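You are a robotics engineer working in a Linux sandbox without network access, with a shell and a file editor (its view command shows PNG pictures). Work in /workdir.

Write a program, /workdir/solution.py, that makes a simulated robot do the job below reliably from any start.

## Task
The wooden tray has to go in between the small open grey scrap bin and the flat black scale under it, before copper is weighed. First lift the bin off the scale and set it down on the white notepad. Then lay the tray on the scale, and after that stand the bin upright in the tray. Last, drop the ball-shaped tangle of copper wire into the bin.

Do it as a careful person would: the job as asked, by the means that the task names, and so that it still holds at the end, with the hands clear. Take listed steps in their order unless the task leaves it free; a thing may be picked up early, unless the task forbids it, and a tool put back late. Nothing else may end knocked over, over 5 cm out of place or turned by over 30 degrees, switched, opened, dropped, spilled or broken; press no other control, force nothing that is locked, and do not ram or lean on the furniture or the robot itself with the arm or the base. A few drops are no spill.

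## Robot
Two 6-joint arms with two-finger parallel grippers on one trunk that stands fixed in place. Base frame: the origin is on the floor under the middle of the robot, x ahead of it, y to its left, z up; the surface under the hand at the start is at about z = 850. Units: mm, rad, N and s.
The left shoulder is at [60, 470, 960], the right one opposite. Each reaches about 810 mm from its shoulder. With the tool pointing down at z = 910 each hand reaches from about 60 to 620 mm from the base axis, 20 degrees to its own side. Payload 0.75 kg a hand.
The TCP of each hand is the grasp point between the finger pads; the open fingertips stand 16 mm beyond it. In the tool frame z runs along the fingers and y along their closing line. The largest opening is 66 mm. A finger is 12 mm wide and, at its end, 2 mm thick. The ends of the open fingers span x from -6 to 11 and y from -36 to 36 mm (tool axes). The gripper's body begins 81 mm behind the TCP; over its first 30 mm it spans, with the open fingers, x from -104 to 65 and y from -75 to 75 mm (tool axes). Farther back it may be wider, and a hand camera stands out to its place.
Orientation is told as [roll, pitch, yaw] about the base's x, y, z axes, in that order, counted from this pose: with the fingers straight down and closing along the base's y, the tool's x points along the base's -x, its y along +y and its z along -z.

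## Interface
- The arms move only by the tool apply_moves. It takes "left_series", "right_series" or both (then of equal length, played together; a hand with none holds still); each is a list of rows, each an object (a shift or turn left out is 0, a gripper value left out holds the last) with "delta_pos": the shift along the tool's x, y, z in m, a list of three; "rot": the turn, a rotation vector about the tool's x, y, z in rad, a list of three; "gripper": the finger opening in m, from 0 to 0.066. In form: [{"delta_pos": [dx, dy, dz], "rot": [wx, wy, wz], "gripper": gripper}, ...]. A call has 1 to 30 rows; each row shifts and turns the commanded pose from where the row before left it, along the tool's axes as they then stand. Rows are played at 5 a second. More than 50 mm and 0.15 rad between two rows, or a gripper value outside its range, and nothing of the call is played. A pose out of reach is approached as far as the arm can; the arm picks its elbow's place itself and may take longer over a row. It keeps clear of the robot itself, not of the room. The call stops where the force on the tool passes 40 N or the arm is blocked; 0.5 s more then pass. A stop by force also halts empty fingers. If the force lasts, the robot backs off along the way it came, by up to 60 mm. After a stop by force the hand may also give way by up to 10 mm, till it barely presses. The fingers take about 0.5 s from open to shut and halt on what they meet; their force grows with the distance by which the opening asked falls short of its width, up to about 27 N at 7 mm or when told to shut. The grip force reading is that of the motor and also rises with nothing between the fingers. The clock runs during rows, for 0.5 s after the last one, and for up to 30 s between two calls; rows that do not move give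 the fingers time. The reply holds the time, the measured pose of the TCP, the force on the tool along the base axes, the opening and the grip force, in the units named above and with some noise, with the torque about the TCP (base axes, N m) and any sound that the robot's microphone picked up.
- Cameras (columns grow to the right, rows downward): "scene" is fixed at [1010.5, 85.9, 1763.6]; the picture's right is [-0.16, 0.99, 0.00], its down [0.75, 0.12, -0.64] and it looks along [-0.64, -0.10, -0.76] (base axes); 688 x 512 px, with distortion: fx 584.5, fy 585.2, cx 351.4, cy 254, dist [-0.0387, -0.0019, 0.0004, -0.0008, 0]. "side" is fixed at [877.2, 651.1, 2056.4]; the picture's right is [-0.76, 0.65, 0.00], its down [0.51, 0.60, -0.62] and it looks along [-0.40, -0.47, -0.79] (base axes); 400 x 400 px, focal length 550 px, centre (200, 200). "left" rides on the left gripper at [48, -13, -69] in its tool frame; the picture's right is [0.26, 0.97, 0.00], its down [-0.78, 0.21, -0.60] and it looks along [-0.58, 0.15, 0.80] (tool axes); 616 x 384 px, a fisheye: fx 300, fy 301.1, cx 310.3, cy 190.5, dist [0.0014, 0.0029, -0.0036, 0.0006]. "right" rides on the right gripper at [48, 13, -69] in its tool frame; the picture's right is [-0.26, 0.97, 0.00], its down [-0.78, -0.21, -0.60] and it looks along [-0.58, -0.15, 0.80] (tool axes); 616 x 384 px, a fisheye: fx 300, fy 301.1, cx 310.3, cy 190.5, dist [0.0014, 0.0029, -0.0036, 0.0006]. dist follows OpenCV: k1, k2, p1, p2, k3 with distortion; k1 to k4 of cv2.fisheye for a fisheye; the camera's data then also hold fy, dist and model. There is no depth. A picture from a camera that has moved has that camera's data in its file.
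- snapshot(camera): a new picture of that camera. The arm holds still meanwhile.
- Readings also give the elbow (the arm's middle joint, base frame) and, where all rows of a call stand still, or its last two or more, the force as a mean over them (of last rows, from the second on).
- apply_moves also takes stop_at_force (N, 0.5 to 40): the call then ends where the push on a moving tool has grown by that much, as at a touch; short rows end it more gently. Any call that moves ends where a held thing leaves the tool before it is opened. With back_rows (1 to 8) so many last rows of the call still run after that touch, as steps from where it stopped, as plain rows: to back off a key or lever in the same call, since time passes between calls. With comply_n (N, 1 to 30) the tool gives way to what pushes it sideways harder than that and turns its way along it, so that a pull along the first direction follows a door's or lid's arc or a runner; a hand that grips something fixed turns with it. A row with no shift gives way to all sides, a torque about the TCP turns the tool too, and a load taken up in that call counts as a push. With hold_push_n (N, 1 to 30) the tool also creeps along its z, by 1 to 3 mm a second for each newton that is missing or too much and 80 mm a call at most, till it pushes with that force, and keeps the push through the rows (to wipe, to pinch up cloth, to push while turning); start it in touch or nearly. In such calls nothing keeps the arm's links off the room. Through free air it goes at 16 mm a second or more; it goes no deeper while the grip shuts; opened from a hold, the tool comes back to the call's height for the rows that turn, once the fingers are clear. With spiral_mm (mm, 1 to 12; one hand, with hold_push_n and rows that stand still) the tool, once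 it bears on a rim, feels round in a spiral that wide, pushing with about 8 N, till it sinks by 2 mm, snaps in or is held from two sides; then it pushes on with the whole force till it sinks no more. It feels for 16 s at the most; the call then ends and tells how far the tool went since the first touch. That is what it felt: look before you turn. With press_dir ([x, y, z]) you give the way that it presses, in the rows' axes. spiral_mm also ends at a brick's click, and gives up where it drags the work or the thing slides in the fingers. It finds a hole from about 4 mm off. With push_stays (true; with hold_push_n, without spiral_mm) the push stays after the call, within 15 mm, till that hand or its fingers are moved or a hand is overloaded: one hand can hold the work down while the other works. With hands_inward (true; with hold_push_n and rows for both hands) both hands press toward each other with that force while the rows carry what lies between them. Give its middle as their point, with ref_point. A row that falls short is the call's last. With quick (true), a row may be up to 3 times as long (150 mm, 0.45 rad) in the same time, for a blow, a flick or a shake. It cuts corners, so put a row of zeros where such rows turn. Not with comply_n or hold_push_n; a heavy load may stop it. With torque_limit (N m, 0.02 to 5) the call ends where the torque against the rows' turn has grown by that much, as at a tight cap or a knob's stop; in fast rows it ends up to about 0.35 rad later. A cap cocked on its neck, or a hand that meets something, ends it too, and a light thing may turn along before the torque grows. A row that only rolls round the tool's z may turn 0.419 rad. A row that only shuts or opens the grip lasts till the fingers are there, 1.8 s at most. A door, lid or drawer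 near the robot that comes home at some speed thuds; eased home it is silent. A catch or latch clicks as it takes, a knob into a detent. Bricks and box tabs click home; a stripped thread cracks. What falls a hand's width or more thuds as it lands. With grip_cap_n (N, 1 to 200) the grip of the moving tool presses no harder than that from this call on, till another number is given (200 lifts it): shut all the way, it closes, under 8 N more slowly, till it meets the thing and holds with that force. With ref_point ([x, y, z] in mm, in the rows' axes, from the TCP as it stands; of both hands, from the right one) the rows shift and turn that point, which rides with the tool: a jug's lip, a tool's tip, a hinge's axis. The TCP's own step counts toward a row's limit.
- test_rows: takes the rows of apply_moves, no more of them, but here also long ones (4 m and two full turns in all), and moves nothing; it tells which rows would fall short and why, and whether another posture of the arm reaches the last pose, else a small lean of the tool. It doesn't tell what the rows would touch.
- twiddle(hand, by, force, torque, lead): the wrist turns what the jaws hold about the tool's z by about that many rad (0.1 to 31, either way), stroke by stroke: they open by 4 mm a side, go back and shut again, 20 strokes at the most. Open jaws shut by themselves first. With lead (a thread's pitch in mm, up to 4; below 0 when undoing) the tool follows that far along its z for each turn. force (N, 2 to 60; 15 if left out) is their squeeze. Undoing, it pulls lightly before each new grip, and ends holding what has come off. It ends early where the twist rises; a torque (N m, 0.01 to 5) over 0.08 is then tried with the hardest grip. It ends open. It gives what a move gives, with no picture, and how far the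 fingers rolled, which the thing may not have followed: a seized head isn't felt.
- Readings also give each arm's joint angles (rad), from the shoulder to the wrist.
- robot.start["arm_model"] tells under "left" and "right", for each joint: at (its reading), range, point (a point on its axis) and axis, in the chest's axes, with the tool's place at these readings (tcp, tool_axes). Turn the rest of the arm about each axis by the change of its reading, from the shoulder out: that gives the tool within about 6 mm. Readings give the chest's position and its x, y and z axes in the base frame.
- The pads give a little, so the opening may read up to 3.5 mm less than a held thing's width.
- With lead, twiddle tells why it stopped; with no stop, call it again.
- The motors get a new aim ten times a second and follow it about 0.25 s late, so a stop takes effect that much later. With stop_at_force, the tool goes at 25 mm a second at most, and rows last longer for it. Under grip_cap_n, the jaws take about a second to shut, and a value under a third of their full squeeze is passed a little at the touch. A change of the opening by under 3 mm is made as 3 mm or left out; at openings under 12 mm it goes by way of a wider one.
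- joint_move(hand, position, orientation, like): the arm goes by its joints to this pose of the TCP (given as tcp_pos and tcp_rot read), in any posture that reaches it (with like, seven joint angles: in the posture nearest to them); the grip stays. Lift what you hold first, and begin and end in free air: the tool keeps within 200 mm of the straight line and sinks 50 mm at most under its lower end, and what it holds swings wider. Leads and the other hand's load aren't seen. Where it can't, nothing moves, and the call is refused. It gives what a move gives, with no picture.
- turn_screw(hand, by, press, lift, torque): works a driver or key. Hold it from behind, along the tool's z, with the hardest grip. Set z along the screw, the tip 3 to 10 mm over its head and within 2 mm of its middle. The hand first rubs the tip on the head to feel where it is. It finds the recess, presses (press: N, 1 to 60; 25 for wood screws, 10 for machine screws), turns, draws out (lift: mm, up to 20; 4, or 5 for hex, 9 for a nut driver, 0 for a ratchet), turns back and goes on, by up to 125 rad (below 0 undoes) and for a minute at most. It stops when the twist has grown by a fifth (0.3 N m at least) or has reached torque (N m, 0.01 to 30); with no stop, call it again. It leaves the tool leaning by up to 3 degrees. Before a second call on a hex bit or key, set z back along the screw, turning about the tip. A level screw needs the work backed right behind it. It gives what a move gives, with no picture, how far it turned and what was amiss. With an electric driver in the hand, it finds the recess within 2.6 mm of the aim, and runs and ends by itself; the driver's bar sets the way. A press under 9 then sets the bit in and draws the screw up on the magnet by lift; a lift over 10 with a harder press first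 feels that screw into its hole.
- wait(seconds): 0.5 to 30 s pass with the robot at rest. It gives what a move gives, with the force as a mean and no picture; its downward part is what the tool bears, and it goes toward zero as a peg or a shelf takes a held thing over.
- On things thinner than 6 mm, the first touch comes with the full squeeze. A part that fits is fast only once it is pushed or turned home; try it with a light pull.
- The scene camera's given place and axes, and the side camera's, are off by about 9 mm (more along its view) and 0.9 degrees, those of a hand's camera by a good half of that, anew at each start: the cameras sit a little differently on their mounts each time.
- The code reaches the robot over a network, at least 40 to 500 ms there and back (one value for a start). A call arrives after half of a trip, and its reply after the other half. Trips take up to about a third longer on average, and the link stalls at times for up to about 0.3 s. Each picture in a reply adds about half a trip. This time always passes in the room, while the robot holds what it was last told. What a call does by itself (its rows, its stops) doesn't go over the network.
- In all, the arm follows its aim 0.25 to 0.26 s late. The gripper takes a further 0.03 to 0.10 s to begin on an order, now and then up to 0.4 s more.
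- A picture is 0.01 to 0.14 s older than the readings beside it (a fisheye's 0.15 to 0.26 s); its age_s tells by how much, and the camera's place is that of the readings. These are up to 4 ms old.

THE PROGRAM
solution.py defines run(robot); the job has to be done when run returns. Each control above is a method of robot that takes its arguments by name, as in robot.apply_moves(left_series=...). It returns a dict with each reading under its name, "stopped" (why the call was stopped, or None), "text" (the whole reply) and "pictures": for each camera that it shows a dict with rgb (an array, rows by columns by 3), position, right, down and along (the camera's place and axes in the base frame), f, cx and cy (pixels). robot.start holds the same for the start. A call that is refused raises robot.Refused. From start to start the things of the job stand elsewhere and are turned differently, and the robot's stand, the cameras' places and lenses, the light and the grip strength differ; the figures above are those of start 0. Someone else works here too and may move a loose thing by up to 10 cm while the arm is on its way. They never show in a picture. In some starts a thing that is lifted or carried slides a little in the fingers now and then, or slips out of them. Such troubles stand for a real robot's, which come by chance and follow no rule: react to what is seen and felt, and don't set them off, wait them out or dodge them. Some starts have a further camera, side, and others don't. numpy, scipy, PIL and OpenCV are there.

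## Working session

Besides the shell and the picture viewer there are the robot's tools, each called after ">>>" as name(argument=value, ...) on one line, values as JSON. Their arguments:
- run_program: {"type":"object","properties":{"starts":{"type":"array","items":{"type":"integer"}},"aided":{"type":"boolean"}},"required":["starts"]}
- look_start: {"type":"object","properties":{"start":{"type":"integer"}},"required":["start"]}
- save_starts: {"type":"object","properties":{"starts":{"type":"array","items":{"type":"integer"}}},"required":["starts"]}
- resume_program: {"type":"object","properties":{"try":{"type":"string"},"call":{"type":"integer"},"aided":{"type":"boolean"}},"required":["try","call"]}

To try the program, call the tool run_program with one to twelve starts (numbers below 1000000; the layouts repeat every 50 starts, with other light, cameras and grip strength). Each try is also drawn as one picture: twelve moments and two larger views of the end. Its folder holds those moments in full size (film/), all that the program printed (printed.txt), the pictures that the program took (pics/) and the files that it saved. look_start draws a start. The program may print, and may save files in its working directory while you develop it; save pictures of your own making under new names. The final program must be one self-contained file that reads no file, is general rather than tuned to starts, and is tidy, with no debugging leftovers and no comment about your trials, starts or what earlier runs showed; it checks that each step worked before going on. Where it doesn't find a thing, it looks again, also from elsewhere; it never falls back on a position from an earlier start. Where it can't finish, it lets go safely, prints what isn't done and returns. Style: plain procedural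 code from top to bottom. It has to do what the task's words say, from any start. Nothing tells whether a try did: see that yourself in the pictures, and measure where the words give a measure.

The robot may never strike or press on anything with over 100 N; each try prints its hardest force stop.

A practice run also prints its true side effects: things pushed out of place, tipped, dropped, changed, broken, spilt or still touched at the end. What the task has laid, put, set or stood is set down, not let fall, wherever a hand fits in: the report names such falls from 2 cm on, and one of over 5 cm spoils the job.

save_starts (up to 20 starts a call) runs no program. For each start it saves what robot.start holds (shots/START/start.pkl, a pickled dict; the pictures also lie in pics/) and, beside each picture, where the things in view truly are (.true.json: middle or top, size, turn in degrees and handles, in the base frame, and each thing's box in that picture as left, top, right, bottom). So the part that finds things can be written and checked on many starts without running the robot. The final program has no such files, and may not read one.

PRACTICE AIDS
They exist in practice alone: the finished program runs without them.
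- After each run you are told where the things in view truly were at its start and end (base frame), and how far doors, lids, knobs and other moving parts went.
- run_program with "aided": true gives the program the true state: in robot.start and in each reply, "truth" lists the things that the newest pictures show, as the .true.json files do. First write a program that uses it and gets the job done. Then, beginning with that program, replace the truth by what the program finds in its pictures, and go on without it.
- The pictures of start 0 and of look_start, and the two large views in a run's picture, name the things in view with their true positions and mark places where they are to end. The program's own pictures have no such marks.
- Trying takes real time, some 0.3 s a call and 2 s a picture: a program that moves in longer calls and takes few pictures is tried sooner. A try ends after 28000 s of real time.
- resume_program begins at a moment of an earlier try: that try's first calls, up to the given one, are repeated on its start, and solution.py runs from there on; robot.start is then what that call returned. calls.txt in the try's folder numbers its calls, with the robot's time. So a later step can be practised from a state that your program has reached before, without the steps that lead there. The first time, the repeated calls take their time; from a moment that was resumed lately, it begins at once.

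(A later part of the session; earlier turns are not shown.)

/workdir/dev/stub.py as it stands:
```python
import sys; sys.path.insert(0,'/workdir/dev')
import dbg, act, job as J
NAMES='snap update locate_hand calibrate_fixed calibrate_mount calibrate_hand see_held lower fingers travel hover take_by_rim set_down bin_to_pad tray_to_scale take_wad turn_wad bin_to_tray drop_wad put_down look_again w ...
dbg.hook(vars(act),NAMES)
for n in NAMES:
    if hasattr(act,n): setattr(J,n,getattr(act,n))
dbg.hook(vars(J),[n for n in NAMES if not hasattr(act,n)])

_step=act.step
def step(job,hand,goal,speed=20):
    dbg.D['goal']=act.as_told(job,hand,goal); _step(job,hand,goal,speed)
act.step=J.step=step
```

```bash
cd /workdir; sed -n 420,860p solution.py
```

```text
SOFTNESS = np.array([0.0073, 0.0042])  # of shoulder and elbow, rad per N m
SINKING = np.array([-1.8, -1.7])  # their friction on the way down, N m
JOINT_OFFSETS = np.array([0.7, 0.5, 0, 0.5, 2.3, 1.5, 2.3]) * DEG  # by how much their readings are usually off
HAND_FOR = {"bin": "right", "tray": "left", "wad": "left"}
WEIGHTS = {"bin": 2.2, "tray": 2.4, "wad": 1.0}  # N, as the joints feel them


def reading(job, hand):
    return pose(Rotation.from_euler("xyz", job["reply"][hand + "_tcp_rot"]).as_matrix() @ DOWN, job["reply"][hand + "_tcp_pos"])


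def corrected(job, hand, told):
    error = job["error"][hand]
    return pose(error[:3, :3] @ told[:3, :3], told[:3, 3] + error[:3, 3])


def as_told(job, hand, true):
    error = job["error"][hand]
    return pose(error[:3, :3].T @ true[:3, :3], true[:3, 3] - error[:3, 3])


def hand_pose(job, hand):
    return corrected(job, hand, reading(job, hand))


def error_sources(job, hand):
    """How a usual offset of each joint, and of the table as it is seen, shifts and turns the hand in its present posture."""
    start, tcp = job["robot"].start, reading(job, hand)[:3, 3]
    arm, link, columns = start["arm_model"][hand], pose(np.transpose(start["chest axes"]), start["chest position"]), []
    for at, point, axis, angle in zip(arm["at"], np.array(arm["point"]), np.array(arm["axis"]), job["reply"][hand + "_joint angles"]):
        way = link[:3, :3] @ axis
        columns.append(np.append(np.cross(way, tcp - placed(link, point)), way))
        link = link @ twisted(np.eye(4), np.append([0, 0, 0], (angle - at) * axis), point)
    return np.hstack([np.transpose(columns) * JOINT_OFFSETS, np.diag(spreads(6, 2, 0, 0.5))])


def predict_error(job, hand):
    """Carry the error that was seen last over to the present posture, by the offsets that explain all sightings best."""
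    if job["sightings"][hand]:
        sources, errors = (np.array(part) for part in zip(*job["sightings"][hand]))
        noise = spreads(2, 2, 0.7, 0.7)
        rows = np.vstack(sources / noise[:, None])
        offsets = np.linalg.solve(rows.T @ rows + np.eye(rows.shape[1]), rows.T @ (errors / noise).ravel())
        error = errors[-1] + (error_sources(job, hand) - sources[-1]) @ offsets
        job["error"][hand] = pose(turn(error[3:]), error[:3])


def tool(place, yaw=0.0, lean=0.0):
    """Fingers down, facing the way of yaw and leaning so that the tips reach that way."""
    return pose(turn(yaw * UP) @ turn([0, -lean, 0]) @ DOWN, place)


def heading(frame):
    """The way that a tool faces."""
    return np.arctan2(-frame[0, 1], frame[1, 1])


def apart(one, other):
    """Distance and angle between two poses."""
    return norm(one[:3, 3] - other[:3, 3]), norm(angles(one[:3, :3].T @ other[:3, :3]))


def nearer_end(frame, other):
    """The frame, or the frame turned end for end, whichever points more as the other does."""
    return frame if frame[:3, 0] @ other[:3, 0] > 0 else frame @ level([0, 0, 0], np.pi)


def between(start, end, share):
    spin = turn(share * angles(end[:3, :3] @ start[:3, :3].T))
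    return pose(spin @ start[:3, :3], start[:3, 3] + share * (end[:3, 3] - start[:3, 3]))


def strain(job, hand, goal):
    """How much a pose asks of the arm's length or of its wrist: 0 in easy reach, about 100 at the limit."""
    goal = as_told(job, hand, goal)
    wrist = goal[:3, 3] - 200 * goal[:3, 2] - job["shoulder"][hand]
    length, out = norm(wrist), norm(wrist[:2])
    rise = np.arctan2(wrist[2], out) - np.arccos(np.clip((length ** 2 - 3636) / (600 * length), -1, 1))
    forearm = np.append(wrist[:2] / out * np.cos(rise), np.sin(rise))
    bend = np.arccos(forearm @ goal[:3, 2])
    twist = abs(wrap(heading(goal) - np.arctan2(wrist[1], wrist[0])))
    stoop = rise - np.arctan2(goal[2, 2], goal[:2, 2] @ wrist[:2] / out)
    return max(0, 0.5 * (length - 530), 3 * (length - 572), 500 * (bend - 2.0), 150 * (twist - 2.1), 100 * (0.2 - stoop))


def send(job, hand, rows):
    job["reply"] = job["robot"].apply_moves(**{hand + "_series": rows})
    predict_error(job, hand)
    if job["reply"]["stopped"]:
        raise Trouble("the %s arm %s" % (hand, job["reply"]["stopped"]))


def play(job, hand, way):
    """Shift the command as from the first of these poses through the others."""
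    rows = [inv(before) @ after for before, after in zip(way, way[1:])]
    send(job, hand, [{"delta_pos": (row[:3, 3] / 1000).tolist(), "rot": angles(row).tolist()} for row in rows])


def joints(job, hand):
    """The common axis of shoulder and elbow, their places, their levers on the hand (m) and the torques that they feel (N m)."""
    now, pivots = reading(job, hand), np.array([job["shoulder"][hand], job["reply"][hand + "_elbow"]])
    arms = placed(now, WRIST) - pivots
    axis = np.cross(UP, arms[0]) / norm(arms[0, :2])
    return axis, pivots, norm((now[:3, 3] - pivots)[:, :2], axis=1) / 1000, np.cross(axis, arms) @ job["reply"][hand + "_force"] / 1000


def pressure(job, hand):
    """With how many N a sinking hand presses on what is under it."""
    _, _, levers, torques = joints(job, hand)
    return (SINKING[0] - torques[0]) / levers[0]


def step(job, hand, goal, speed=20):
    """One straight move toward the goal. It begins by taking up the play that friction leaves in shoulder and elbow."""
    now, goal = reading(job, hand), as_told(job, hand, goal)
    distance, angle = apart(now, goal)
    count = int(min(29, 1 + max(distance, 250 * angle) // speed))
    way = [between(now, goal, i / count) for i in range(count + 1)]
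    axis, pivots, levers, torques = joints(job, hand)
    turns = np.linalg.lstsq(np.cross(axis, placed(now, WRIST) - pivots).T, placed(goal - now, WRIST), rcond=None)[0]
    load = sum(WEIGHTS[name] for name in job["grips"] if HAND_FOR[name] == hand)
    limits = load * levers + np.where(turns > 0, SINKING, [1.3 + 3.8 * levers[0], 2.1])
    spare = SOFTNESS * (np.sign(turns) * (torques - limits) - 0.4)
    for pivot, extra in zip(pivots[::-1], (np.sign(turns) * np.clip(spare, 0, np.minimum(12 * np.abs(turns), [0.045, 0.02])))[::-1]):
        way = [twisted(frame, np.append([0, 0, 0], extra * axis), pivot) for frame in way]
    play(job, hand, [now] + way)


def move(job, hand, goal, within=5.0, stride=60, speed=15):
    """Go straight to the goal in strides, then make up for the lag till the hand is within so many mm."""
    start = hand_pose(job, hand)
    distance, angle = apart(start, goal)
    count = int(1 + max(distance, 180 * angle) // stride)
    for i in range(1, count):
        step(job, hand, between(start, goal, i / count), speed)
    spare = 40 + distance / count
    for _ in range(8):
        distance, angle = apart(hand_pose(job, hand), goal)
        if max(distance, 130 * angle) < within or spare < 0:
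            break
        step(job, hand, goal, speed)
        spare -= distance
    if apart(hand_pose(job, hand), goal)[0] > within + 25:
        raise Trouble("the %s hand does not get to its place" % hand)


def travel(job, hand, goal, height=TABLE + 125):
    """Go to the goal through free air, at this height or higher."""
    now = hand_pose(job, hand)
    if apart(now, goal)[0] > 40:
        for way in (now, goal):
            move(job, hand, pose(way, [*way[:2, 3], max(height, way[2, 3])]), 15, 120, 30)
    move(job, hand, goal, 8)


def park(job, hand):
    """Take the hand to where its camera overlooks its half of the table and it hides nothing."""
    travel(job, hand, tool([290, 310 if hand == "left" else -310, TABLE + 280], 0, 8 * DEG))


def lower(job, hand, goal, least=-14, most=3.5):
    """Sink toward the goal till something bears most N, or to least mm over it. Returns the height over it."""
    height, lag = (hand_pose(job, hand) - goal)[2, 3], 0
    while height > least + 2 and lag < (1 if pressure(job, hand) > most else 30):
        drop = np.clip(height - 4, 4, 12)
        step(job, hand, shifted(goal, (height - drop) * UP), 4)
        before, height = height, (hand_pose(job, hand) - goal)[2, 3]
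        lag = lag + drop - (before - height) if before - height < drop / 2 else 0
    relief = 1000 * SOFTNESS[0] * pressure(job, hand) * joints(job, hand)[2][0] ** 2
    if relief > 2:
        play(job, hand, [reading(job, hand), shifted(reading(job, hand), min(relief, 20) * UP)])
    return height


def fingers(job, hand, opening):
    """Open or shut the fingers. Returns the opening that they reach."""
    send(job, hand, [{"gripper": min(opening, 66) / 1000}, {}, {}, {}])
    return job["reply"][hand + "_grip_width"]


# ---------------------------------------------------------------- looking

HEIGHTS = {"bin": TABLE + 18, "tray": TABLE, "pad": TABLE, "wad": TABLE}
NEAR = spreads(6, 4, 1.3, 1.3)  # how far a calibrated hand may lie from where it is expected


def along_sight(camera, frame, height):
    """The level pose at this height that the camera sees in the same direction as the frame."""
    ray = (frame - camera)[:3, 3]
    return level(camera[:3, 3] + ray * (height - camera[2, 3]) / ray[2], yaw_of(frame))


def finger_balls(job, hand):
    half = job["reply"][hand + "_grip_width"] / 2
    balls = np.array([[x, side * (half + y), z, radius] for side in (1, -1) for x, y, z, radius in
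                      ((3, 3, 11, 8), (2, 6, 0, 11), (0, 11, -13, 15), (0, 16, -28, 19), (0, 22, -45, 24))])
    return np.column_stack([placed(hand_pose(job, hand), balls[:, :3]), balls[:, 3]])


def arm_balls(job, hand):
    body = placed(hand_pose(job, hand), [[0, 0, -200], [0, 0, -150], [0, 45, -95], [0, -45, -95], [-65, 0, -105], [25, 0, -100]])
    elbow = job["reply"][hand + "_elbow"]
    middles = np.vstack([body, np.linspace(body[0], elbow, 7), np.linspace(elbow, job["shoulder"][hand], 7)])
    return np.vstack([finger_balls(job, hand), np.column_stack([middles, np.full(len(middles), 46)])])


def snap(job, *cameras):
    job["reply"] = job["robot"].wait(seconds=0.5)
    return [make_view(name, job["robot"].snapshot(camera=name)["pictures"][name],
                      finger_balls(job, name) if name in HANDS else np.vstack([arm_balls(job, hand) for hand in HANDS]))
            for name in cameras]


def calibrate_fixed(job):
    """Find the things, and from their known sizes and the level table how the fixed cameras really sit."""
    views = snap(job, *job["fixed"])
    poses = dict({view["name"]: view["told"] for view in views}, lie=LIES[0])
    names = list(HEIGHTS)
    for attempt in range(5):
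        eye = poses["scene"][:3, 3]
        for name, height in HEIGHTS.items():
            frame, _ = find(views[:1], poses, name, height, 3 if attempt else 10)
            if frame is not None:
                poses[name] = along_sight(poses["scene"], frame, height)
        seen = [name for name in names if name in poses]
        free = {name: (poses[name][:3, 3], spreads(25, 0, 0, 2)) for name in seen}
        poses, match = fit(views[:1], poses, seen, dict(free, scene=(eye, spreads(7, 7, 0.6, 0.6))), 9, 1)
        if attempt and all(evidence(part) > 0.25 * len(part) for part in match.values()):
            break
    if len(seen) < 2:
        raise Trouble("the things of the job are not in sight")
    if len(views) > 1:
        poses, _ = fit(views[1:], poses, seen, {"side": (poses["side"][:3, 3], spreads(15, 10, 1, 1))}, 28, 200)
        free.update({name: (poses[name][:3, 3], spreads(7, 7, 0.6, 0.6)) for name in job["fixed"]})
        poses, _ = fit(views, poses, seen, free, 6, 1)
    job["poses"] = poses


def calibrate_mount(job, view):
    """Find how a hand's camera sits from the open fingers in its picture. Returns whether they were found."""
    hand = view["name"]
    told = job["told mount"][hand]
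    poses, match = fit([dict(view, balls=np.zeros((0, 4)))], {hand: told, "fingers": np.eye(4)}, ["fingers"],
                       {hand: (told[:3, 3], spreads(5, 5, 0.35, 0.35))}, 40, 200)
    job["mount"][hand] = poses[hand]
    return evidence(match["fingers"]) > 0.45 * len(SHAPES["fingers"]["points"])


def fit_hand(job, view, poses, spread):
    """The hand's pose by its readings, its true pose by the things in its picture, and the evidence for that."""
    hand = view["name"]
    told = view["told"] @ inv(job["told mount"][hand])
    guess = corrected(job, hand, told)
    names = [name for name in poses if name in SHAPES]
    poses, match = fit([view], dict(poses, **{hand: guess @ job["mount"][hand]}), names, {hand: (guess[:3, 3], spread)}, 44, 200)
    return told, poses[hand] @ inv(job["mount"][hand]), sum(max(0, evidence(part)) for part in match.values())


def locate_hand(job, view, spread=NEAR):
    """Note how the hand lies off its readings. Returns whether its picture showed enough for that."""
    told, true, score = fit_hand(job, view, job["poses"], spread)
    if score < 3:
        return False
    error = np.append((true - told)[:3, 3], angles(true[:3, :3] @ told[:3, :3].T))
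    job["sightings"][view["name"]].append((error_sources(job, view["name"]), error))
    predict_error(job, view["name"])
    return True


def calibrate_hand(job, hand):
    fingers(job, hand, 66)
    for shift in ([0, 0, 0], [40, 0, -30], [-40, 0, -60]):
        move(job, hand, shifted(hand_pose(job, hand), shift))
        view, = snap(job, hand)
        if calibrate_mount(job, view) and locate_hand(job, view, spreads(10, 4, 2.5, 3)):
            return
    raise Trouble("the %s hand's camera does not show its fingers and the things" % hand)


def support(job, name, frame):
    """The height of the top that lies under the middle of a thing."""
    poses = job["poses"]
    if "scale" not in poses:
        return HEIGHTS[name]
    for other, top in (("tray", 8), ("scale", 18), ("pad", 8)):
        if name in HAND_FOR and other != name and other not in job["grips"]:
            if (np.abs(placed(inv(poses[other]), frame[:3, 3])[:2]) < SIZES[other][:2]).all():
                return poses[other][2, 3] + top
    return TABLE


def update(job, views, name):
    """Search for a thing in these views and note its pose: flat on what is under it, unless the pictures speak against that.

    Returns whether it was seen.
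    """
    poses = job["poses"]
    before = poses.get(name)
    frame, score = find(views, poses, name, support(job, name, before), 15 if name in ("bin", "tray") else 0)
    if frame is None:
        return False
    flat = along_sight(poses[views[0]["name"]], frame, support(job, name, frame))
    fitted, match = fit(views, dict(poses, **{name: flat}), [name], {name: (flat[:3, 3], spreads(6, 0, 0, 3))}, 10, 20)
    if evidence(match[name]) > 0.8 * score - 2 or tilt_of(frame) < 3 * DEG and abs((frame - flat)[2, 3]) < 12:
        frame = fitted[name]
    poses[name] = frame if before is None else nearer_end(frame, before)
    return True


def see_lie(job, views, close=None):
    """Tell whether the wad lies upright, on its side or on its end, with the help of a close view from the hand if there is one."""
    scores = []
    for lie in LIES:
        poses = dict(job["poses"], lie=lie)
        poses["wad"], score = find(views, poses, "wad", support(job, "wad", poses["wad"]))
        if close is not None:
            score += 0 if poses["wad"] is None else 2 * fit_hand(job, close, poses, NEAR)[2]
        scores.append(score + (lie is job["poses"]["lie"]))
    job["poses"]["lie"] = LIES[np.argmax(scores)]


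# ---------------------------------------------------------------- planning

HELD_OPENINGS = {"bin": (0.8, 9), "tray": (6, 19), "wad": (45, 67)}
SKEW = 25 * DEG  # by so much the wad may lie askew for the fingers to go round it
# Outer points of the left hand with its fingers open: the rail, the fingers, the camera and the wrist.
BODY = np.array([[x, side * y, z] for side in (1, -1) for x, y, z in
                 ((24, 75, -81), (-24, 75, -81), (24, 75, -111), (24, 35, -81), (22, 68, -63), (20, 62, -45), (-20, 62, -45),
                  (18, 57, -35), (17, 53, -25), (15, 48, -15), (13, 43, -5), (11, 39, 5), (35, 30, -150), (35, 30, -200))]
                + [[64, y, z] for y in (12, -13, -38) for z in (-57, -75)])


def camera_height(lean):
    """How far the hand camera's housing stays above the TCP of a leaning hand."""
    return 57 * np.cos(lean) - 64 * np.sin(lean)


def gap(name, frame, other, other_frame):
    """The free distance in the plan between two things; below 0 where they overlap."""
    points = wad_outline(1e4 * UP, LIES[0])[0] if other == "wad" else SHAPES[other]["points"]
    beyond = np.abs(placed(inv(frame) @ other_frame, points)[:, :2]) - SIZES[name][:2]
    return (norm(np.maximum(beyond, 0), axis=1) + np.minimum(beyond.max(1), 0)).min()


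def room(job, points):
    """By about how many mm the scene camera shows each point to be clear of the other things on the table."""
    view, distances = job["clutter"]
    camera = job["poses"]["scene"]
    return sample(distances, project(view, camera, points)) * norm(points - camera[:3, 3], axis=1) / view["f"]


def rim_grip(job, name, goals):
    """The easiest grip on a long wall that reaches the thing and one of its goals, in the thing's frame, and that goal."""
    hand, frame, options = HAND_FOR[name], job["poses"][name], []
    for lean in np.arange(0, 34, 3) * DEG:
        across, up = (72, 125 - min(24, camera_height(lean) - 4)) if name == "bin" else (95, 25)
        for goal, side, yaw, along in product(goals, (1, -1), (0, np.pi), (0, 25, 50)):
            grip = tool([-along * np.cos(yaw), side * across, up], yaw, lean)
            worst = max(strain(job, hand, shifted(way @ grip, 30 * UP)) for way in (frame, goal))
            worst += 0.2 * strain(job, hand, between(frame, goal, 0.5) @ grip)
            options.append((worst + 25 * lean + (0.25 if name == "bin" else 0.8) * along + 8 * apart(frame, goal)[1]
                            + 0.02 * norm((frame @ grip)[:2, 3]), grip, goal))
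    return min(options, key=lambda option: option[0])[1:]


def bearing(job, place):
    """The direction from the left shoulder to a place."""
    way = place - job["shoulder"]["left"]
    return np.arctan2(way[1], way[0])


def awkwardness(job, poses, frame):
    """How hard a low pose is for the left hand, by its reach and by how near it comes to what stands about."""
    points = placed(frame, BODY)
    clear = room(job, points[points[:, 2] < TABLE + 130]).min()
    cost = strain(job, "left", shifted(frame, 15 * UP)) + max(0, 18 - clear) + 3 * max(0, 8 - clear)
    for name in ("bin", "tray"):
        clear = (np.abs(placed(inv(poses[name]), points)) - SIZES[name]).max(1).min()
        cost += max(0, 18 - clear) + 2 * max(0, 8 - clear)
    return cost


def wad_top(job):
    return job["poses"]["wad"][:3, 3] + 2 * job["poses"]["lie"][:3, 3]


def wad_skew(job, grip):
    return wrap(heading(grip) - yaw_of(job["poses"]["wad"]), np.pi)


def wad_grip(job, skew=SKEW):
    """The handiest grip on the wad with the tray on the scale, at most so skew to the wad. Returns its cost and its pose."""
    poses, options = dict(job["poses"]), []
    if not tray_on_scale(job):
        poses["tray"] = tray_goal(job)
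    middle = wad_top(job) - 34 * UP
    for aside, lean, short in product(range(-90, 91, 5), (0, 10, 20, 25, 30, 35, 40, 45, 50, 55), (7, 14)):
        grip = tool(middle, bearing(job, middle) + aside * DEG, lean * DEG) @ level([0, 0, -short], 0)
        askew = abs(wad_skew(job, grip))
        if askew <= skew:
            options.append((awkwardness(job, poses, grip) + 0.15 * lean + 0.4 * short + 20 * min(askew, SKEW) ** 2, grip))
    return min(options, key=lambda option: option[0])


def twist_pose(job, angle):
    """Where the fingertips best come to rest on the wad to twist it by this angle. Returns the cost and the pose."""
    poses, options = job["poses"], []
    top = wad_top(job) - 2 * UP
    for aside, lean in product(range(-60, 61, 5), range(20, 61, 5)):
        start = level(top, bearing(job, top) + aside * DEG) @ tool([-7 * np.sin(lean * DEG), 0, 0], 0, lean * DEG)
        across = np.sign(angle) * wad_skew(job, start) % np.pi
        options.append((max(awkwardness(job, poses, frame) for frame in (start, twisted(start, [0, 0, 0, 0, 0, angle], top)))
                        + 0.15 * lean + 100 * max(0, 38 * DEG - across, across - 110 * DEG), start))
    return min(options, key=lambda option: option[0])


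def twist_angle(job):
    """By how much to twist the wad next so that it is handier to grip; 0 if that is not worth it."""
    cost, grip = wad_grip(job, np.pi)
    angle = np.sign(wad_skew(job, grip)) * 32 * DEG
    return angle if wad_grip(job)[0] > cost + 0.4 * twist_pose(job, angle)[0] + 3 else 0


def waiting_pose(job):
    """Where the left hand waits with the wad: low over the tray's former place, near the scale, with the wad about level."""
    poses, grip, options = dict(job["poses"], bin=shifted(job["poses"]["tray"], 8 * UP)), job["grips"]["wad"], []
    for x, y, lean in product(range(-80, 81, 20), range(-50, 51, 25), range(0, 36, 5)):
        place = placed(job["free place"], [x, y, grip[2, 3] + 25])
        goal = tool(place, bearing(job, place), lean * DEG)
        wad = goal @ inv(grip)
        options.append((awkwardness(job, poses, goal) + 40 * tilt_of(wad) + 2 * max(0, 55 - gap("tray", poses["tray"], "wad", wad))
                        + 0.15 * norm((goal - poses["tray"])[:2, 3]) - 0.1 * place[0], goal))
    return min(options, key=lambda option: option[0])[1]


def drop_pose(job):
    """Where the left hand gets the wad lowest into the bin."""
    frame, options = job["poses"]["bin"], []
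    for along, lean in product((-45, -20, 0, 20, 45), np.arange(0, 56, 5) * DEG):
        place = placed(frame, [along, 0, 125 - min(25, camera_height(lean) - 8)])
        goal = tool(place, bearing(job, place), lean)
```

```bash
cd /workdir; sed -n 860,1280p solution.py
```

```text
        goal = tool(place, bearing(job, place), lean)
        options.append((strain(job, "left", pose(goal, [*place[:2], frame[2, 3] + 185])) + place[2] + 0.1 * abs(along), goal))
    return min(options, key=lambda option: option[0])[1]


def tray_goal(job):
    """Across the scale, clear of its keys on the near side, and as central as the wad, the way to it and the bin allow."""
    poses, options = job["poses"], []
    way_in = level(poses["wad"][:3, 3], bearing(job, poses["wad"][:3, 3])) @ level([-55, 0, 0], 0)
    for along, aside in product((31, 28), range(-36, 37, 4)):
        goal = poses["scale"] @ level([along, aside, 18], np.pi / 2)
        clear = min([9] + [gap("tray", goal, name, poses[name]) for name in (("wad", "bin") if bin_on_pad(job) else ("wad",))])
        options.append((0.2 * abs(aside) + 0.4 * max(0, abs(aside) - 20) - 0.1 * along - 1.5 * clear
                        - 0.4 * min(20, gap("tray", goal, "wad", way_in)), goal))
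    return min(options, key=lambda option: option[0])[1]


def pad_goal(job):
    """On the notepad, as central and as square to it as leaves room for the tray on the scale."""
    pad, tray, options = job["poses"]["pad"], tray_goal(job), []
    away = (pad - tray)[:3, 3] * [1, 1, 0] / norm((pad - tray)[:2, 3])
    for spin, shift in product(np.arange(-30, 91, 5) * DEG, range(0, 41, 5)):
        goal = level(pad[:3, 3] + shift * away + 8 * UP, yaw_of(job["poses"]["scale"]) + spin)
        skew = abs(wrap(yaw_of(goal) - yaw_of(pad), np.pi))
        options.append((0.5 * shift + 10 * skew + 5 * abs(spin) - min(25, gap("tray", tray, "bin", goal)), goal))
    return min(options, key=lambda option: option[0])[1]


def tray_path(job, goal):
    """Two way points that take the tray low over the table and round what stands there."""
    poses, options = job["poses"], []
    start = pose(poses["tray"], [*poses["tray"][:2, 3], goal[2, 3]])
    rim = SHAPES["tray"]["points"][SHAPES["tray"]["points"][:, 2] == 30]
    for back, first, second in product((0, 25, 50, 75), (0, 0.35, 0.6), (0.6, 0.8, 1)):
        one, two = between(start, goal, first), between(start, goal, second)
        way = [start, pose(start, [start[0, 3] - back, one[1, 3], goal[2, 3]]),
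               pose(goal, [start[0, 3] - back if second < 1 else goal[0, 3], two[1, 3], goal[2, 3]]), goal]
        steps = [between(a, b, share) for a, b in zip(way, way[1:]) for share in (0.25, 0.5, 0.75, 1)]
        crowding = 0
        for frame in steps:
            points = placed(frame, rim)
            clear = [25, *room(job, points)[points[:, 0] > poses["scale"][0, 3]]]
            crowding += 25 - min(clear + [gap("tray", frame, name, poses[name]) for name in ("wad", "bin")])
        worst = max(strain(job, "left", frame @ job["grips"]["tray"]) for frame in steps)
        options.append((worst + 0.5 * crowding + 0.2 * back + first + abs(second - 0.8), way[1:3]))
    return min(options, key=lambda option: option[0])[1]


# ---------------------------------------------------------------- checks

def lies_at(frame, goal, spans):
    """Whether a thing lies level and within these distances of a goal, along the goal's axes."""
    return tilt_of(frame) < 3.5 * DEG and (np.abs(placed(inv(goal), frame[:3, 3])) < spans).all()


def bin_on_pad(job):
    return lies_at(job["poses"]["bin"], shifted(job["poses"]["pad"], 8 * UP), (50, 50, 8))


def tray_on_scale(job):
    tray, middle = job["poses"]["tray"], job["poses"]["scale"] @ level([36, 0, 18], 0)
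    return lies_at(tray, middle, (15, 46, 8)) and abs(tray[:3, 0] @ middle[:3, 0]) < 0.1


def bin_in_tray(job):
    return lies_at(job["poses"]["bin"], job["poses"]["tray"] @ level([0, 0, 8], 0), (14, 26, 9))


def wad_in_bin(job, views):
    """Whether copper shows through the bin's mouth."""
    for view in views:
        camera, mouth = job["poses"][view["name"]], placed(job["poses"]["bin"], np.mgrid[-108:109:4, -64:65:4, 125:126].reshape(3, -1).T)
        if (sample(likeness(view, camera, "wad"), project(view, camera, mouth)) > 0.2).sum() > 25:
            return True
    return False


def still_there(job, views, name):
    frame = job["poses"][name]
    return clear_match(fit(views, job["poses"], [name], {name: (frame[:3, 3], spreads(3, 0, 0, 1))}, 6, 1)[1][name])


def holds(job, name):
    least, most = HELD_OPENINGS[name]
    return least < job["reply"][HAND_FOR[name] + "_grip_width"] < most


def check_grip(job, name):
    if not holds(job, name):
        raise Trouble("the %s is not in the fingers" % name)


def see_held(job, name):
    """Measure how the bin or the tray lies in the hand. Returns the fixed cameras' views."""
    hand = HAND_FOR[name]
    views = snap(job, *job["fixed"], hand)
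    check_grip(job, name)
    now = hand_pose(job, hand)
    poses = dict(job["poses"], **{name: now @ inv(job["grips"][name]), hand: now @ job["mount"][hand]})
    free = {name: (now[:3, 3], spreads(5, 8, 6, 3)), hand: (now[:3, 3], spreads(3, 2, 1.5, 1.5))}
    poses, match = fit(views, poses, [name], free, 24, 200)
    if not clear_match(match[name]):
        raise Trouble("the %s is not seen in the hand" % name)
    job["poses"][name], job["grips"][name] = poses[name], inv(poses[name]) @ now
    return views[:-1]


# ---------------------------------------------------------------- handling

def approach(job, name, plan, above=55):
    """Bring the open fingers over a thing, following it if it has been moved. Returns the hand's pose for the grip."""
    hand, poses = HAND_FOR[name], job["poses"]
    for _ in range(4):
        before, lie, grip = poses[name], poses["lie"], plan()
        travel(job, hand, shifted(grip, above * UP), TABLE + (200 if bin_in_tray(job) else 125))
        *views, close = snap(job, *job["fixed"], hand)
        if name == "wad" and job["tumbled"]:
            see_lie(job, views, close)
        if not update(job, views, name):
            raise Trouble("the %s is no longer seen where it was" % name)
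        distance, angle = apart(before, poses[name])
        if locate_hand(job, close) and distance < 15 and angle < 8 * DEG and poses["lie"] is lie:
            return poses[name] @ inv(before) @ grip
    raise Trouble("the hand does not find its place over the %s" % name)


def shut_on(job, name):
    job["grips"][name] = inv(job["poses"][name]) @ hand_pose(job, HAND_FOR[name])
    fingers(job, HAND_FOR[name], 0)
    check_grip(job, name)


def take_by_rim(job, name, goals):
    """Grip a long wall from above, unless the thing is held already. Returns the goal that suits the grip."""
    hand, poses = HAND_FOR[name], job["poses"]
    if name not in job["grips"]:
        fingers(job, hand, 44)
        grip = approach(job, name, lambda: poses[name] @ rim_grip(job, name, goals)[0])
        if lower(job, hand, grip, -14 if name == "tray" else 0) > 12:
            raise Trouble("the fingers do not get down over the %s's wall" % name)
        shut_on(job, name)
    return min(goals, key=lambda goal: strain(job, hand, shifted(goal, 30 * UP) @ job["grips"][name]) + 8 * apart(poses[name], goal)[1])


def carry(job, name, goal, within=6.0):
    hand = HAND_FOR[name]
    try:
        move(job, hand, goal @ job["grips"][name], within, 40, 10)
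    finally:
        job["poses"][name] = hand_pose(job, hand) @ inv(job["grips"][name])
    check_grip(job, name)


def hover(job, name, goal, within):
    """Carry the thing to a pose and correct by sight till it is there. Returns the last views."""
    for _ in range(5):
        carry(job, name, goal, 0.6 * within)
        views = see_held(job, name)
        miss = (job["poses"][name] - goal)[:3, 3] * [1, 1, 0.5]
        if max(norm(miss), 110 * apart(job["poses"][name], goal)[1]) < within:
            break
    return views


def lift(job, name, height):
    """Lift a thing straight up; if it slides in the fingers, put it back so that it can be gripped anew."""
    frame, grip = job["poses"][name], job["grips"][name]
    goal = level([*frame[:2, 3], height], yaw_of(frame))
    carry(job, name, goal, 4)
    see_held(job, name)
    if job["grips"][name][2, 3] > grip[2, 3] + 11:
        put_down(job, name)
        raise Trouble("the %s slides in the fingers" % name)
    if not lies_at(job["poses"][name], goal, (10, 10, 7)):
        hover(job, name, goal, 7)


def set_down(job, name, goal, above, within):
    """Line the thing up over its goal, lower it till it bears, see that it sits right and let go."""
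    hand = HAND_FOR[name]
    hover(job, name, shifted(goal, above * UP), within)
    lower(job, hand, goal @ job["grips"][name])
    see_held(job, name)
    if not lies_at(job["poses"][name], goal, (within + 4, within + 4, 12)):
        raise Trouble("the %s does not come to rest at its goal" % name)
    job["poses"][name] = level([*job["poses"][name][:2, 3], goal[2, 3]], yaw_of(job["poses"][name]))
    del job["grips"][name]
    fingers(job, hand, 34)


def withdraw(job):
    """Note what has slipped out, and take the empty hands up and away."""
    for name in [name for name in job["grips"] if not holds(job, name)]:
        frame = job["poses"][name]
        job["poses"][name] = level([*frame[:2, 3], TABLE if name == "wad" else frame[2, 3] - 25], yaw_of(frame))
        del job["grips"][name]
    for hand in HANDS:
        now = hand_pose(job, hand)
        if hand not in [HAND_FOR[name] for name in job["grips"]]:
            if now[2, 3] < TABLE + 200:
                fingers(job, hand, max(34, job["reply"][hand + "_grip_width"]))
                move(job, hand, shifted(now, 35 * UP - 45 * now[:3, 2]), 15, 30)
            park(job, hand)


def look_over(job):
    """See where the free things are now. Look again through the hands' cameras, and from elsewhere, for one that is not found."""
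    poses = job["poses"]
    views = snap(job, *job["fixed"])
    job["wad in bin"] = "wad" not in job["grips"] and wad_in_bin(job, views)
    job["tumbled"] = job["tries"][take_wad] > 0 and "wad" not in job["grips"] and not job["wad in bin"]
    if job["tumbled"]:
        see_lie(job, views)
    for name in ("bin", "tray", "wad"):
        if name in job["grips"] or (name == "wad" and job["wad in bin"]):
            continue
        if not update(job, views, name) and not look_again(job, name):
            raise Trouble("the %s is not found" % name)
    job["clutter"] = views[0], clutter_map(views[0], poses)


def look_again(job, name):
    """Search for a thing through the cameras of the empty hands, from several places."""
    for place in ((290, 310), (330, 170), (380, 400)):
        for hand in set(HANDS) - {HAND_FOR[held] for held in job["grips"]}:
            travel(job, hand, tool([place[0], place[1] * (1 if hand == "left" else -1), TABLE + 280], 0, 15 * DEG))
            view, = snap(job, hand)
            locate_hand(job, view)
            job["poses"][hand] = hand_pose(job, hand) @ job["mount"][hand]
            if update(job, [view], name):
                return True
    return False


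# ---------------------------------------------------------------- the steps

def bin_to_pad(job):
    poses = job["poses"]
    height = max(TABLE + 42, poses["tray"][2, 3] + 44 if gap("tray", poses["tray"], "bin", poses["bin"]) < -20 else 0)
    take_by_rim(job, "bin", [pad_goal(job)])
    lift(job, "bin", height)
    above = height - TABLE - 8
    on_the_way = between(poses["bin"], shifted(pad_goal(job), above * UP), 0.35)
    for _ in range(2):
        update(job, hover(job, "bin", on_the_way, 14), "pad")
        goal = pad_goal(job)
        if still_there(job, hover(job, "bin", shifted(goal, above * UP), 14), "pad"):
            break
    set_down(job, "bin", goal, above, 7)


def tray_to_scale(job):
    poses = job["poses"]
    if "wad" in job["grips"]:
        put_down(job, "wad")
        return
    if "tray" not in job["grips"] and gap("tray", poses["tray"], "scale", poses["scale"]) > 0:
        views, before = snap(job, *job["fixed"]), poses["scale"]
        if not update(job, views, "scale") and not look_again(job, "scale"):
            raise Trouble("the scale is not found")
        if lies_at(poses["scale"], before, (12, 12, 5)) and apart(poses["scale"], before)[1] < 4 * DEG:
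            poses["scale"] = before
    goal = tray_goal(job)
    goal = take_by_rim(job, "tray", [goal, goal @ level([0, 0, 0], np.pi)])
    lift(job, "tray", goal[2, 3] + 22)
    for way in tray_path(job, shifted(goal, 22 * UP)):
        views = hover(job, "tray", way, 12)
    set_down(job, "tray", goal, 22, 4)


def turn_wad(job):
    """Twist the wad under the resting fingertips so that the fingers fit round it."""
    poses = job["poses"]
    fingers(job, "left", 66)
    for _ in range(3):
        angle = twist_angle(job)
        if not angle:
            return
        start = approach(job, "wad", lambda: twist_pose(job, angle)[1], 32)
        move(job, "left", shifted(start, 24 * UP), 3)
        press = 12 if lower(job, "left", start, -6) > -4 else 4
        now, middle = reading(job, "left"), as_told(job, "left", poses["wad"])[:3, 3]
        play(job, "left", [now] + [twisted(now, [0, 0, -press, 0, 0, part], middle) for part in np.linspace(0, angle, 12)])
        poses["wad"] = poses["wad"] @ level([0, 0, 0], angle)
        now = hand_pose(job, "left")
        move(job, "left", pose(now, [*now[:2, 3], TABLE + 102]), 6)
        if not update(job, snap(job, *job["fixed"]), "wad"):
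            raise Trouble("the wad is not seen after the twist")


def take_wad(job):
    fingers(job, "left", 66)
    grip = approach(job, "wad", lambda: wad_grip(job)[1])
    move(job, "left", shifted(grip, 50 * UP), 3)
    if lower(job, "left", grip, 0, 8) > 12:
        raise Trouble("the fingers do not get down round the wad")
    shut_on(job, "wad")
    now = hand_pose(job, "left")
    way = [shifted(now, 20 * UP), shifted(now, 65 * UP) @ pose(turn([0, -10 * DEG, 0]), [0, 0, 0])]
    if not bin_in_tray(job):
        rest = waiting_pose(job)
        way += [shifted(rest, 40 * UP), rest]
    for frame in way:
        carry(job, "wad", frame @ inv(job["grips"]["wad"]), 8)


def bin_to_tray(job):
    poses = job["poses"]
    goal = level(poses["tray"][:3, 3] + 8 * UP, yaw_of(poses["tray"]))
    goal = take_by_rim(job, "bin", [goal, goal @ level([0, 0, 0], np.pi)])
    lift(job, "bin", goal[2, 3] + 38)
    update(job, hover(job, "bin", between(poses["bin"], shifted(goal, 38 * UP), 0.4), 12), "tray")
    goal = nearer_end(level(poses["tray"][:3, 3] + 8 * UP, yaw_of(poses["tray"])), goal)
    set_down(job, "bin", goal, 38, 3)


def drop_wad(job):
    goal = drop_pose(job)
    travel(job, "left", pose(goal, [*goal[:2, 3], job["poses"]["bin"][2, 3] + 188]), job["poses"]["bin"][2, 3] + 188)
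    check_grip(job, "wad")
    lower(job, "left", goal, 0)
    job["poses"]["wad"] = shifted(job["poses"]["bin"], 5 * UP)
    for _ in range(4):
        fingers(job, "left", 66)
        if fingers(job, "left", 30) < 40:
            break


def put_down(job, name):
    """Lower a held thing straight down till it bears, and let go."""
    hand = HAND_FOR[name]
    frame = hand_pose(job, hand) @ inv(job["grips"][name])
    lower(job, hand, pose(frame, [*frame[:2, 3], TABLE]) @ job["grips"][name])
    job["poses"][name] = hand_pose(job, hand) @ inv(job["grips"].pop(name))
    fingers(job, hand, 66 if name == "wad" else 34)


def next_step(job):
    """The step that is due, or None. The wad is picked up before the bin comes back and stands in the way."""
    tries, lying = job["tries"], "wad" not in job["grips"] and not job["wad in bin"]
    if not tray_on_scale(job) and not bin_on_pad(job):
        return bin_to_pad
    if lying and tries[turn_wad] < 3 + tries[take_wad] and twist_angle(job):
        return turn_wad
    if not tray_on_scale(job):
        return tray_to_scale
    if lying and (tries[take_wad] < 4 or bin_in_tray(job)):
        return take_wad
    if not bin_in_tray(job):
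        return bin_to_tray
    return drop_wad if "wad" in job["grips"] else None


def begin(robot):
    start = robot.start
    job = {"robot": robot, "reply": start, "poses": {}, "grips": {}, "mount": {}, "tries": Counter(),
           "fixed": [name for name in ("scene", "side") if name in start["pictures"]],
           "error": {hand: np.eye(4) for hand in HANDS}, "sightings": {hand: [] for hand in HANDS},
           "shoulder": {hand: np.add(start["chest position"], start["arm_model"][hand]["point"][1]) for hand in HANDS}}
    job["told mount"] = {hand: inv(reading(job, hand)) @ make_view(hand, start["pictures"][hand], None)["told"] for hand in HANDS}
    return job


def calibrate(job):
    calibrate_fixed(job)
    for hand in HANDS:
        calibrate_hand(job, hand)
    poses = job["poses"]
    for name in HEIGHTS:
        if name not in poses and not look_again(job, name):
            raise Trouble("the %s is not found" % name)
    poses["scale"] = nearer_end(poses["bin"] @ level([-20, 0, -18], 0), np.eye(4))
    job["free place"] = poses["tray"]


def work(job):
    """Look, do the step that is due, and so on. Returns whether the last look showed the job done."""
    task, troubles = None, Counter()
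    while sum(troubles.values()) < 16 and max(troubles.values(), default=0) < 6 and job["tries"][task] < 10:
        try:
            withdraw(job)
            if "scale" not in job["poses"]:
                calibrate(job)
            if not {"bin", "tray"} & set(job["grips"]):
                look_over(job)
                task = next_step(job)
            if task is None:
                return True
            job["tries"][task] += 1
            task(job)
        except (Trouble, job["robot"].Refused) as trouble:
            print("Trouble:", trouble)
            troubles[str(trouble)] += 1
    return False


def give_up(job):
    """Put down what is held, take the hands clear and say what is not done."""
    for name in [*job["grips"], None]:
        try:
            put_down(job, name) if name else withdraw(job)
        except (Trouble, job["robot"].Refused) as trouble:
            print("Trouble:", trouble)
    known = "scale" in job["poses"]
    laid = known and tray_on_scale(job)
    for words, done in (("set the bin on the notepad", laid or known and bin_on_pad(job)),
                        ("lay the tray on the scale", laid),
                        ("stand the bin in the tray", laid and bin_in_tray(job)),
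                        ("drop the copper wad into the bin", job.get("wad in bin"))):
        if not done:
            print("Not done:", words)


def run(robot):
    job = begin(robot)
    if work(job):
        print("The job is done.")
    else:
        give_up(job)
```

```bash
cd /workdir; ls runs | tail -20; cat dev/inject.py; cat dev/main_stub.py; cat dev/dbg.py; for d in runs/035_*; do echo $d; grep -n "Trouble\|Not done\|TASK\|task" $d/printed.txt | head -40; done
```

```text
031_start13
032_start26
032_start27
032_start28
032_start29
032_start30
032_start33
032_start34
032_start35
032_start36
032_start38
032_start39
032_start68
033_start68
034_start68
035_start52
035_start61
035_start63
035_start68
036_start68
"""development only: open the fingers at a chosen moment of a carry, to practise the recovery"""
import os
from stub import *
from see import *
def arm(plan):
    n=int(os.getcwd().split('start')[-1].split('/')[0]); todo=list(plan[n]); play=act.play
    def wrapped(job,hand,way):
        play(job,hand,way)
        if todo:
            name,cond=todo[0]
            if name in job['grips'] and act.HAND_FOR[name]==hand:
                F=act.hand_pose(job,hand)@inv(job['grips'][name]); P=job['poses']
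                if cond(F[:3,3]-P['scale'][:3,3],job):
                    todo.pop(0); dbg.log('* moved INJECT',name,F[:3,3].round())
                    job['reply']=job['robot'].apply_moves(**{hand+'_series':[{'gripper':0.066 if name=='wad' else 0.02},{},{},{'gripper':0},{},{},{}]})
                    raise act.Trouble('injected')
    act.play=J.play=wrapped
import sys; sys.path.insert(0,'/workdir/dev')
from stub import *
def run(robot):
    J.run(dbg.Spy(robot))
"""development hooks: log calls, compare with truth, keep views"""
import pickle, sys, time, numpy as np
from see import *
np.set_printoptions(precision=1,suppress=True,linewidth=200)
D=dict(truth={},n=0,looks=[])
def log(*a):
    with open('dbg.txt','a') as f: print(*a,file=f)
def tp(t,n):
    off=dict(bin=-90,tray=0,pad=90,scale=90,wad=90)[n]; return np.array(t['centre']),t['yaw']+off,t['tilt']
NM={'parts bin':'bin','wooden tray':'tray','notepad':'pad','kitchen scale':'scale','tangled copper wad':'wad'}
MID=dict(bin=62.8,tray=15,pad=4,scale=9,wad=36)
def compare(job,names=None):
    T=D['truth']; o=''
    if 'G' not in D and all(n in T and n in job['poses'] for n in('bin','tray','pad')):
        A=np.array([placed(job['poses'][n],MID[n]*UP) for n in('bin','tray','pad')]); B=np.array([T[n]['centre'] for n in('bin','tray','pad')],float); a,b=A-A.mean(0),B-B.mean(0)
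        R=turn(np.arctan2(np.cross(a,b)[:,2].sum(),(a*b)[:,:2].sum())*UP); D['G']=pose(R,B.mean(0)-R@A.mean(0))
    for n in names or job['poses']:
        if n not in MID or n not in job['poses']: continue
        F=job['poses'][n]; o+=f' | {n} {placed(F,MID[n]*UP)} y{yaw_of(F)/DEG:.1f} t{tilt_of(F)/DEG:.1f}'
        if n in T and 'G' in D:
            c,y,t=tp(T[n],n); F=D['G']@F; o+=f' (e {placed(F,MID[n]*UP)-c} {wrap(yaw_of(F)/DEG-y,180):.0f} T{t})'
    return o
class Spy:
    def __init__(s,r): s.r=r; s.start=r.start; s.Refused=r.Refused; s.job=None
    def __getattr__(s,k):
        def call(**kw):
            r=getattr(s.r,k)(**kw); D['n']+=1
            for t in r.get('truth',[]) if k=='snapshot' else []:
                if t['name'] in NM and 'centre' in t: D['truth'][NM[t['name']]]=t
                if t['name'] not in NM or t['name']=='kitchen scale':
                    key=(t['name'],) if 'hank' not in t['name'] else None; c=np.array(t.get('centre',[0,0,0]),float)
                    if key and norm(D.setdefault(key,c)-c)>2.5: log('* moved',t['name'],c-D[key]); D[key]=c
            if k=='apply_moves' and s.job:
                h=[x for x in kw if x.endswith('_series')][0][:-7]; rows=kw[h+'_series']
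                from act import reading,pressure
                a=reading(s.job,h); a0=a[:3,3].copy()
                for w in rows: a=a@pose(turn(w.get('rot',[0,0,0])),1000*np.array(w.get('delta_pos',[0,0,0])))
                extra=[l for l in r['text'].split('\n') if l.split(':')[0] not in r and not l.startswith('stops so far')]
                log(f"  #{D['n']} t{r['t']} {h[0]} n{len(rows)} {np.array(r[h+'_tcp_pos'])} {np.degrees(r[h+'_tcp_rot'])} cmd {a[:3,3]-a0} miss {r[h+'_tcp_pos']-D.pop('goal',a)[:3,3]} p{pressure(dict(s.job,reply=r),h):.1f} g{r[h+'_grip_width']}/{r[h+'_finger_force']:.0f} F{np.round(r[h+'_force']).astype(int)}",*extra)
            return r
        return call
def hook(G,names):
    for nm in names:
        if nm not in G: continue
        def mk(nm,f):
            def w(job,*a,**k):
                if isinstance(job['robot'],Spy): job['robot'].job=job
                args=[x if isinstance(x,(str,int,float)) else x['name'] if isinstance(x,dict) and 'name' in x else x[:3,3] if getattr(x,'shape',0)==(4,4) else '.' for x in a]
                if nm not in('update','locate_hand','snap','calibrate_mount'): log('>',nm,*args)
                before={n:p.copy() for n,p in job.get('poses',{}).items()}; eb=dict(job['error'])
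                try: r=f(job,*a,**k)
                except Exception as e: log('!',nm,repr(e)[:300]); raise
                if nm=='snap':
                    D['looks'].append(dict(n=D['n'],views=[{k:x for k,x in v.items() if k not in('log','copper')} for v in r],truth=dict(D['truth']),job={k:(dict(x) if isinstance(x,dict) else x) for k,x in job.items() if k not in('robot','tries')}))
                    D['looks'][-1]['job']['reply'].pop('pictures',None); pickle.dump(D['looks'][-1],open('look%03d.pkl'%D['n'],'wb')); log('  snap',D['n'],*a)
                elif nm=='locate_hand':
                    h=a[0]['name']; e=job['error'][h]; log('< hand',h,r,e[:3,3],angles(e)/DEG,'by',(e-eb[h])[:3,3])
                elif nm in('update','calibrate_fixed','see_held','look_close'):
                    log('<',nm,r if isinstance(r,(bool,np.bool_)) else job['grips'][a[0]][:3,3] if nm=='see_held' else '',compare(job,[x for x in a if isinstance(x,str) and x in MID] or None))
                elif isinstance(r,(bool,float,np.floating,np.bool_)): log('<',nm,r)
                return r
            return w
        G[nm]=mk(nm,G[nm])
def save(job):
    pickle.dump((D['n'],D.get('G'),{k:v for k,v in job.items() if k not in('robot','reply','tries')}),open('job.pkl','wb'))
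def resume(robot,folder):
    D['n'],G,job=pickle.load(open('/workdir/runs/%s/job.pkl'%folder,'rb'))
    if G is not None: D['G']=G
    job['robot']=Spy(robot); job['robot'].job=job; job['reply']=robot.start; job['tries']=__import__('collections').Counter()
    return job
def from_look(robot,folder,n):
    L=pickle.load(open('/workdir/runs/%s/look%03d.pkl'%(folder,n),'rb')); job=L['job']; D['n']=n; D['G']=np.eye(4)
    job['robot']=Spy(robot); job['robot'].job=job; job['reply']=robot.start; job['tries']=__import__('collections').Counter()
    job['poses'].setdefault('lie',LIES[0])
    st=pickle.load(open('/workdir/shots/%s/start.pkl'%(int(folder.split('start')[1])%50),'rb')); job['robot'].start=st
    return job
runs/035_start52
1:Trouble: injected
2:Trouble: the right arm stopped in row 4 (right hand): the held thing left the tool; the commanded pose is now the measured one
3:Trouble: the left arm stopped in row 3 (left hand): the held thing left the tool; the commanded pose is now the measured one
4:Trouble: injected
5:Trouble: the left arm stopped in row 5 (left hand): the force on the tool passed its limit at 40 N (the readings are from after the stop); the commanded pose is now the measured one
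6:Trouble: the fingers do not get down round the wad
7:Trouble: the left arm stopped in row 5 (left hand): the force on the tool passed its limit at 40 N (the readings are from after the stop); the commanded pose is now the measured one
8:Trouble: the fingers do not get down round the wad
9:Trouble: the left arm stopped in row 2 (left hand): the force on the tool passed its limit at 40 N (the readings are from after the stop); the commanded pose is now the measured one
10:Trouble: the left arm stopped in row 5 (left hand): the force on the tool passed its limit at 40 N (the readings are from after the stop); the commanded pose is now the measured one
11:Trouble: the left arm stopped in row 5 (left hand): the force on the tool passed its limit at 40 N (the readings are from after the stop); the commanded pose is now the measured one
12:Trouble: the fingers do not get down round the wad
13:Not done: drop the copper wad into the bin
runs/035_start61
1:Trouble: injected
2:Trouble: injected
3:Trouble: the fingers do not get down round the wad
4:Trouble: the fingers do not get down round the wad
5:Trouble: the fingers do not get down round the wad
6:Trouble: the fingers do not get down round the wad
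7:Trouble: the fingers do not get down round the wad
8:Trouble: the fingers do not get down round the wad
9:Not done: drop the copper wad into the bin
runs/035_start63
1:Trouble: injected
2:Trouble: the left hand does not get to its place
3:Trouble: the left arm stopped in row 5 (left hand): the arm was blocked; the commanded pose is now the measured one
4:Trouble: the left hand does not get to its place
5:Trouble: the left hand does not get to its place
6:Trouble: the left hand does not get to its place
7:Trouble: the left hand does not get to its place
8:Trouble: the left hand does not get to its place
9:Not done: drop the copper wad into the bin
runs/035_start68
1:Trouble: injected
2:Trouble: the fingers do not get down round the wad
3:Trouble: the left arm stopped in row 5 (left hand): the force on the tool passed its limit at 46 N (the readings are from after the stop); the commanded pose is now the measured one
4:Trouble: the left arm stopped in row 5 (left hand): the force on the tool passed its limit at 46 N (the readings are from after the stop); the commanded pose is now the measured one
5:Trouble: the left arm stopped in row 5 (left hand): the force on the tool passed its limit at 46 N (the readings are from after the stop); the commanded pose is now the measured one
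6:Trouble: the left arm stopped in row 5 (left hand): the force on the tool passed its limit at 46 N (the readings are from after the stop); the commanded pose is now the measured one
7:Trouble: the fingers do not get down round the wad
8:Trouble: the fingers do not get down round the wad
9:Trouble: the fingers do not get down round the wad
10:Trouble: the fingers do not get down round the wad
11:Not done: drop the copper wad into the bin
```

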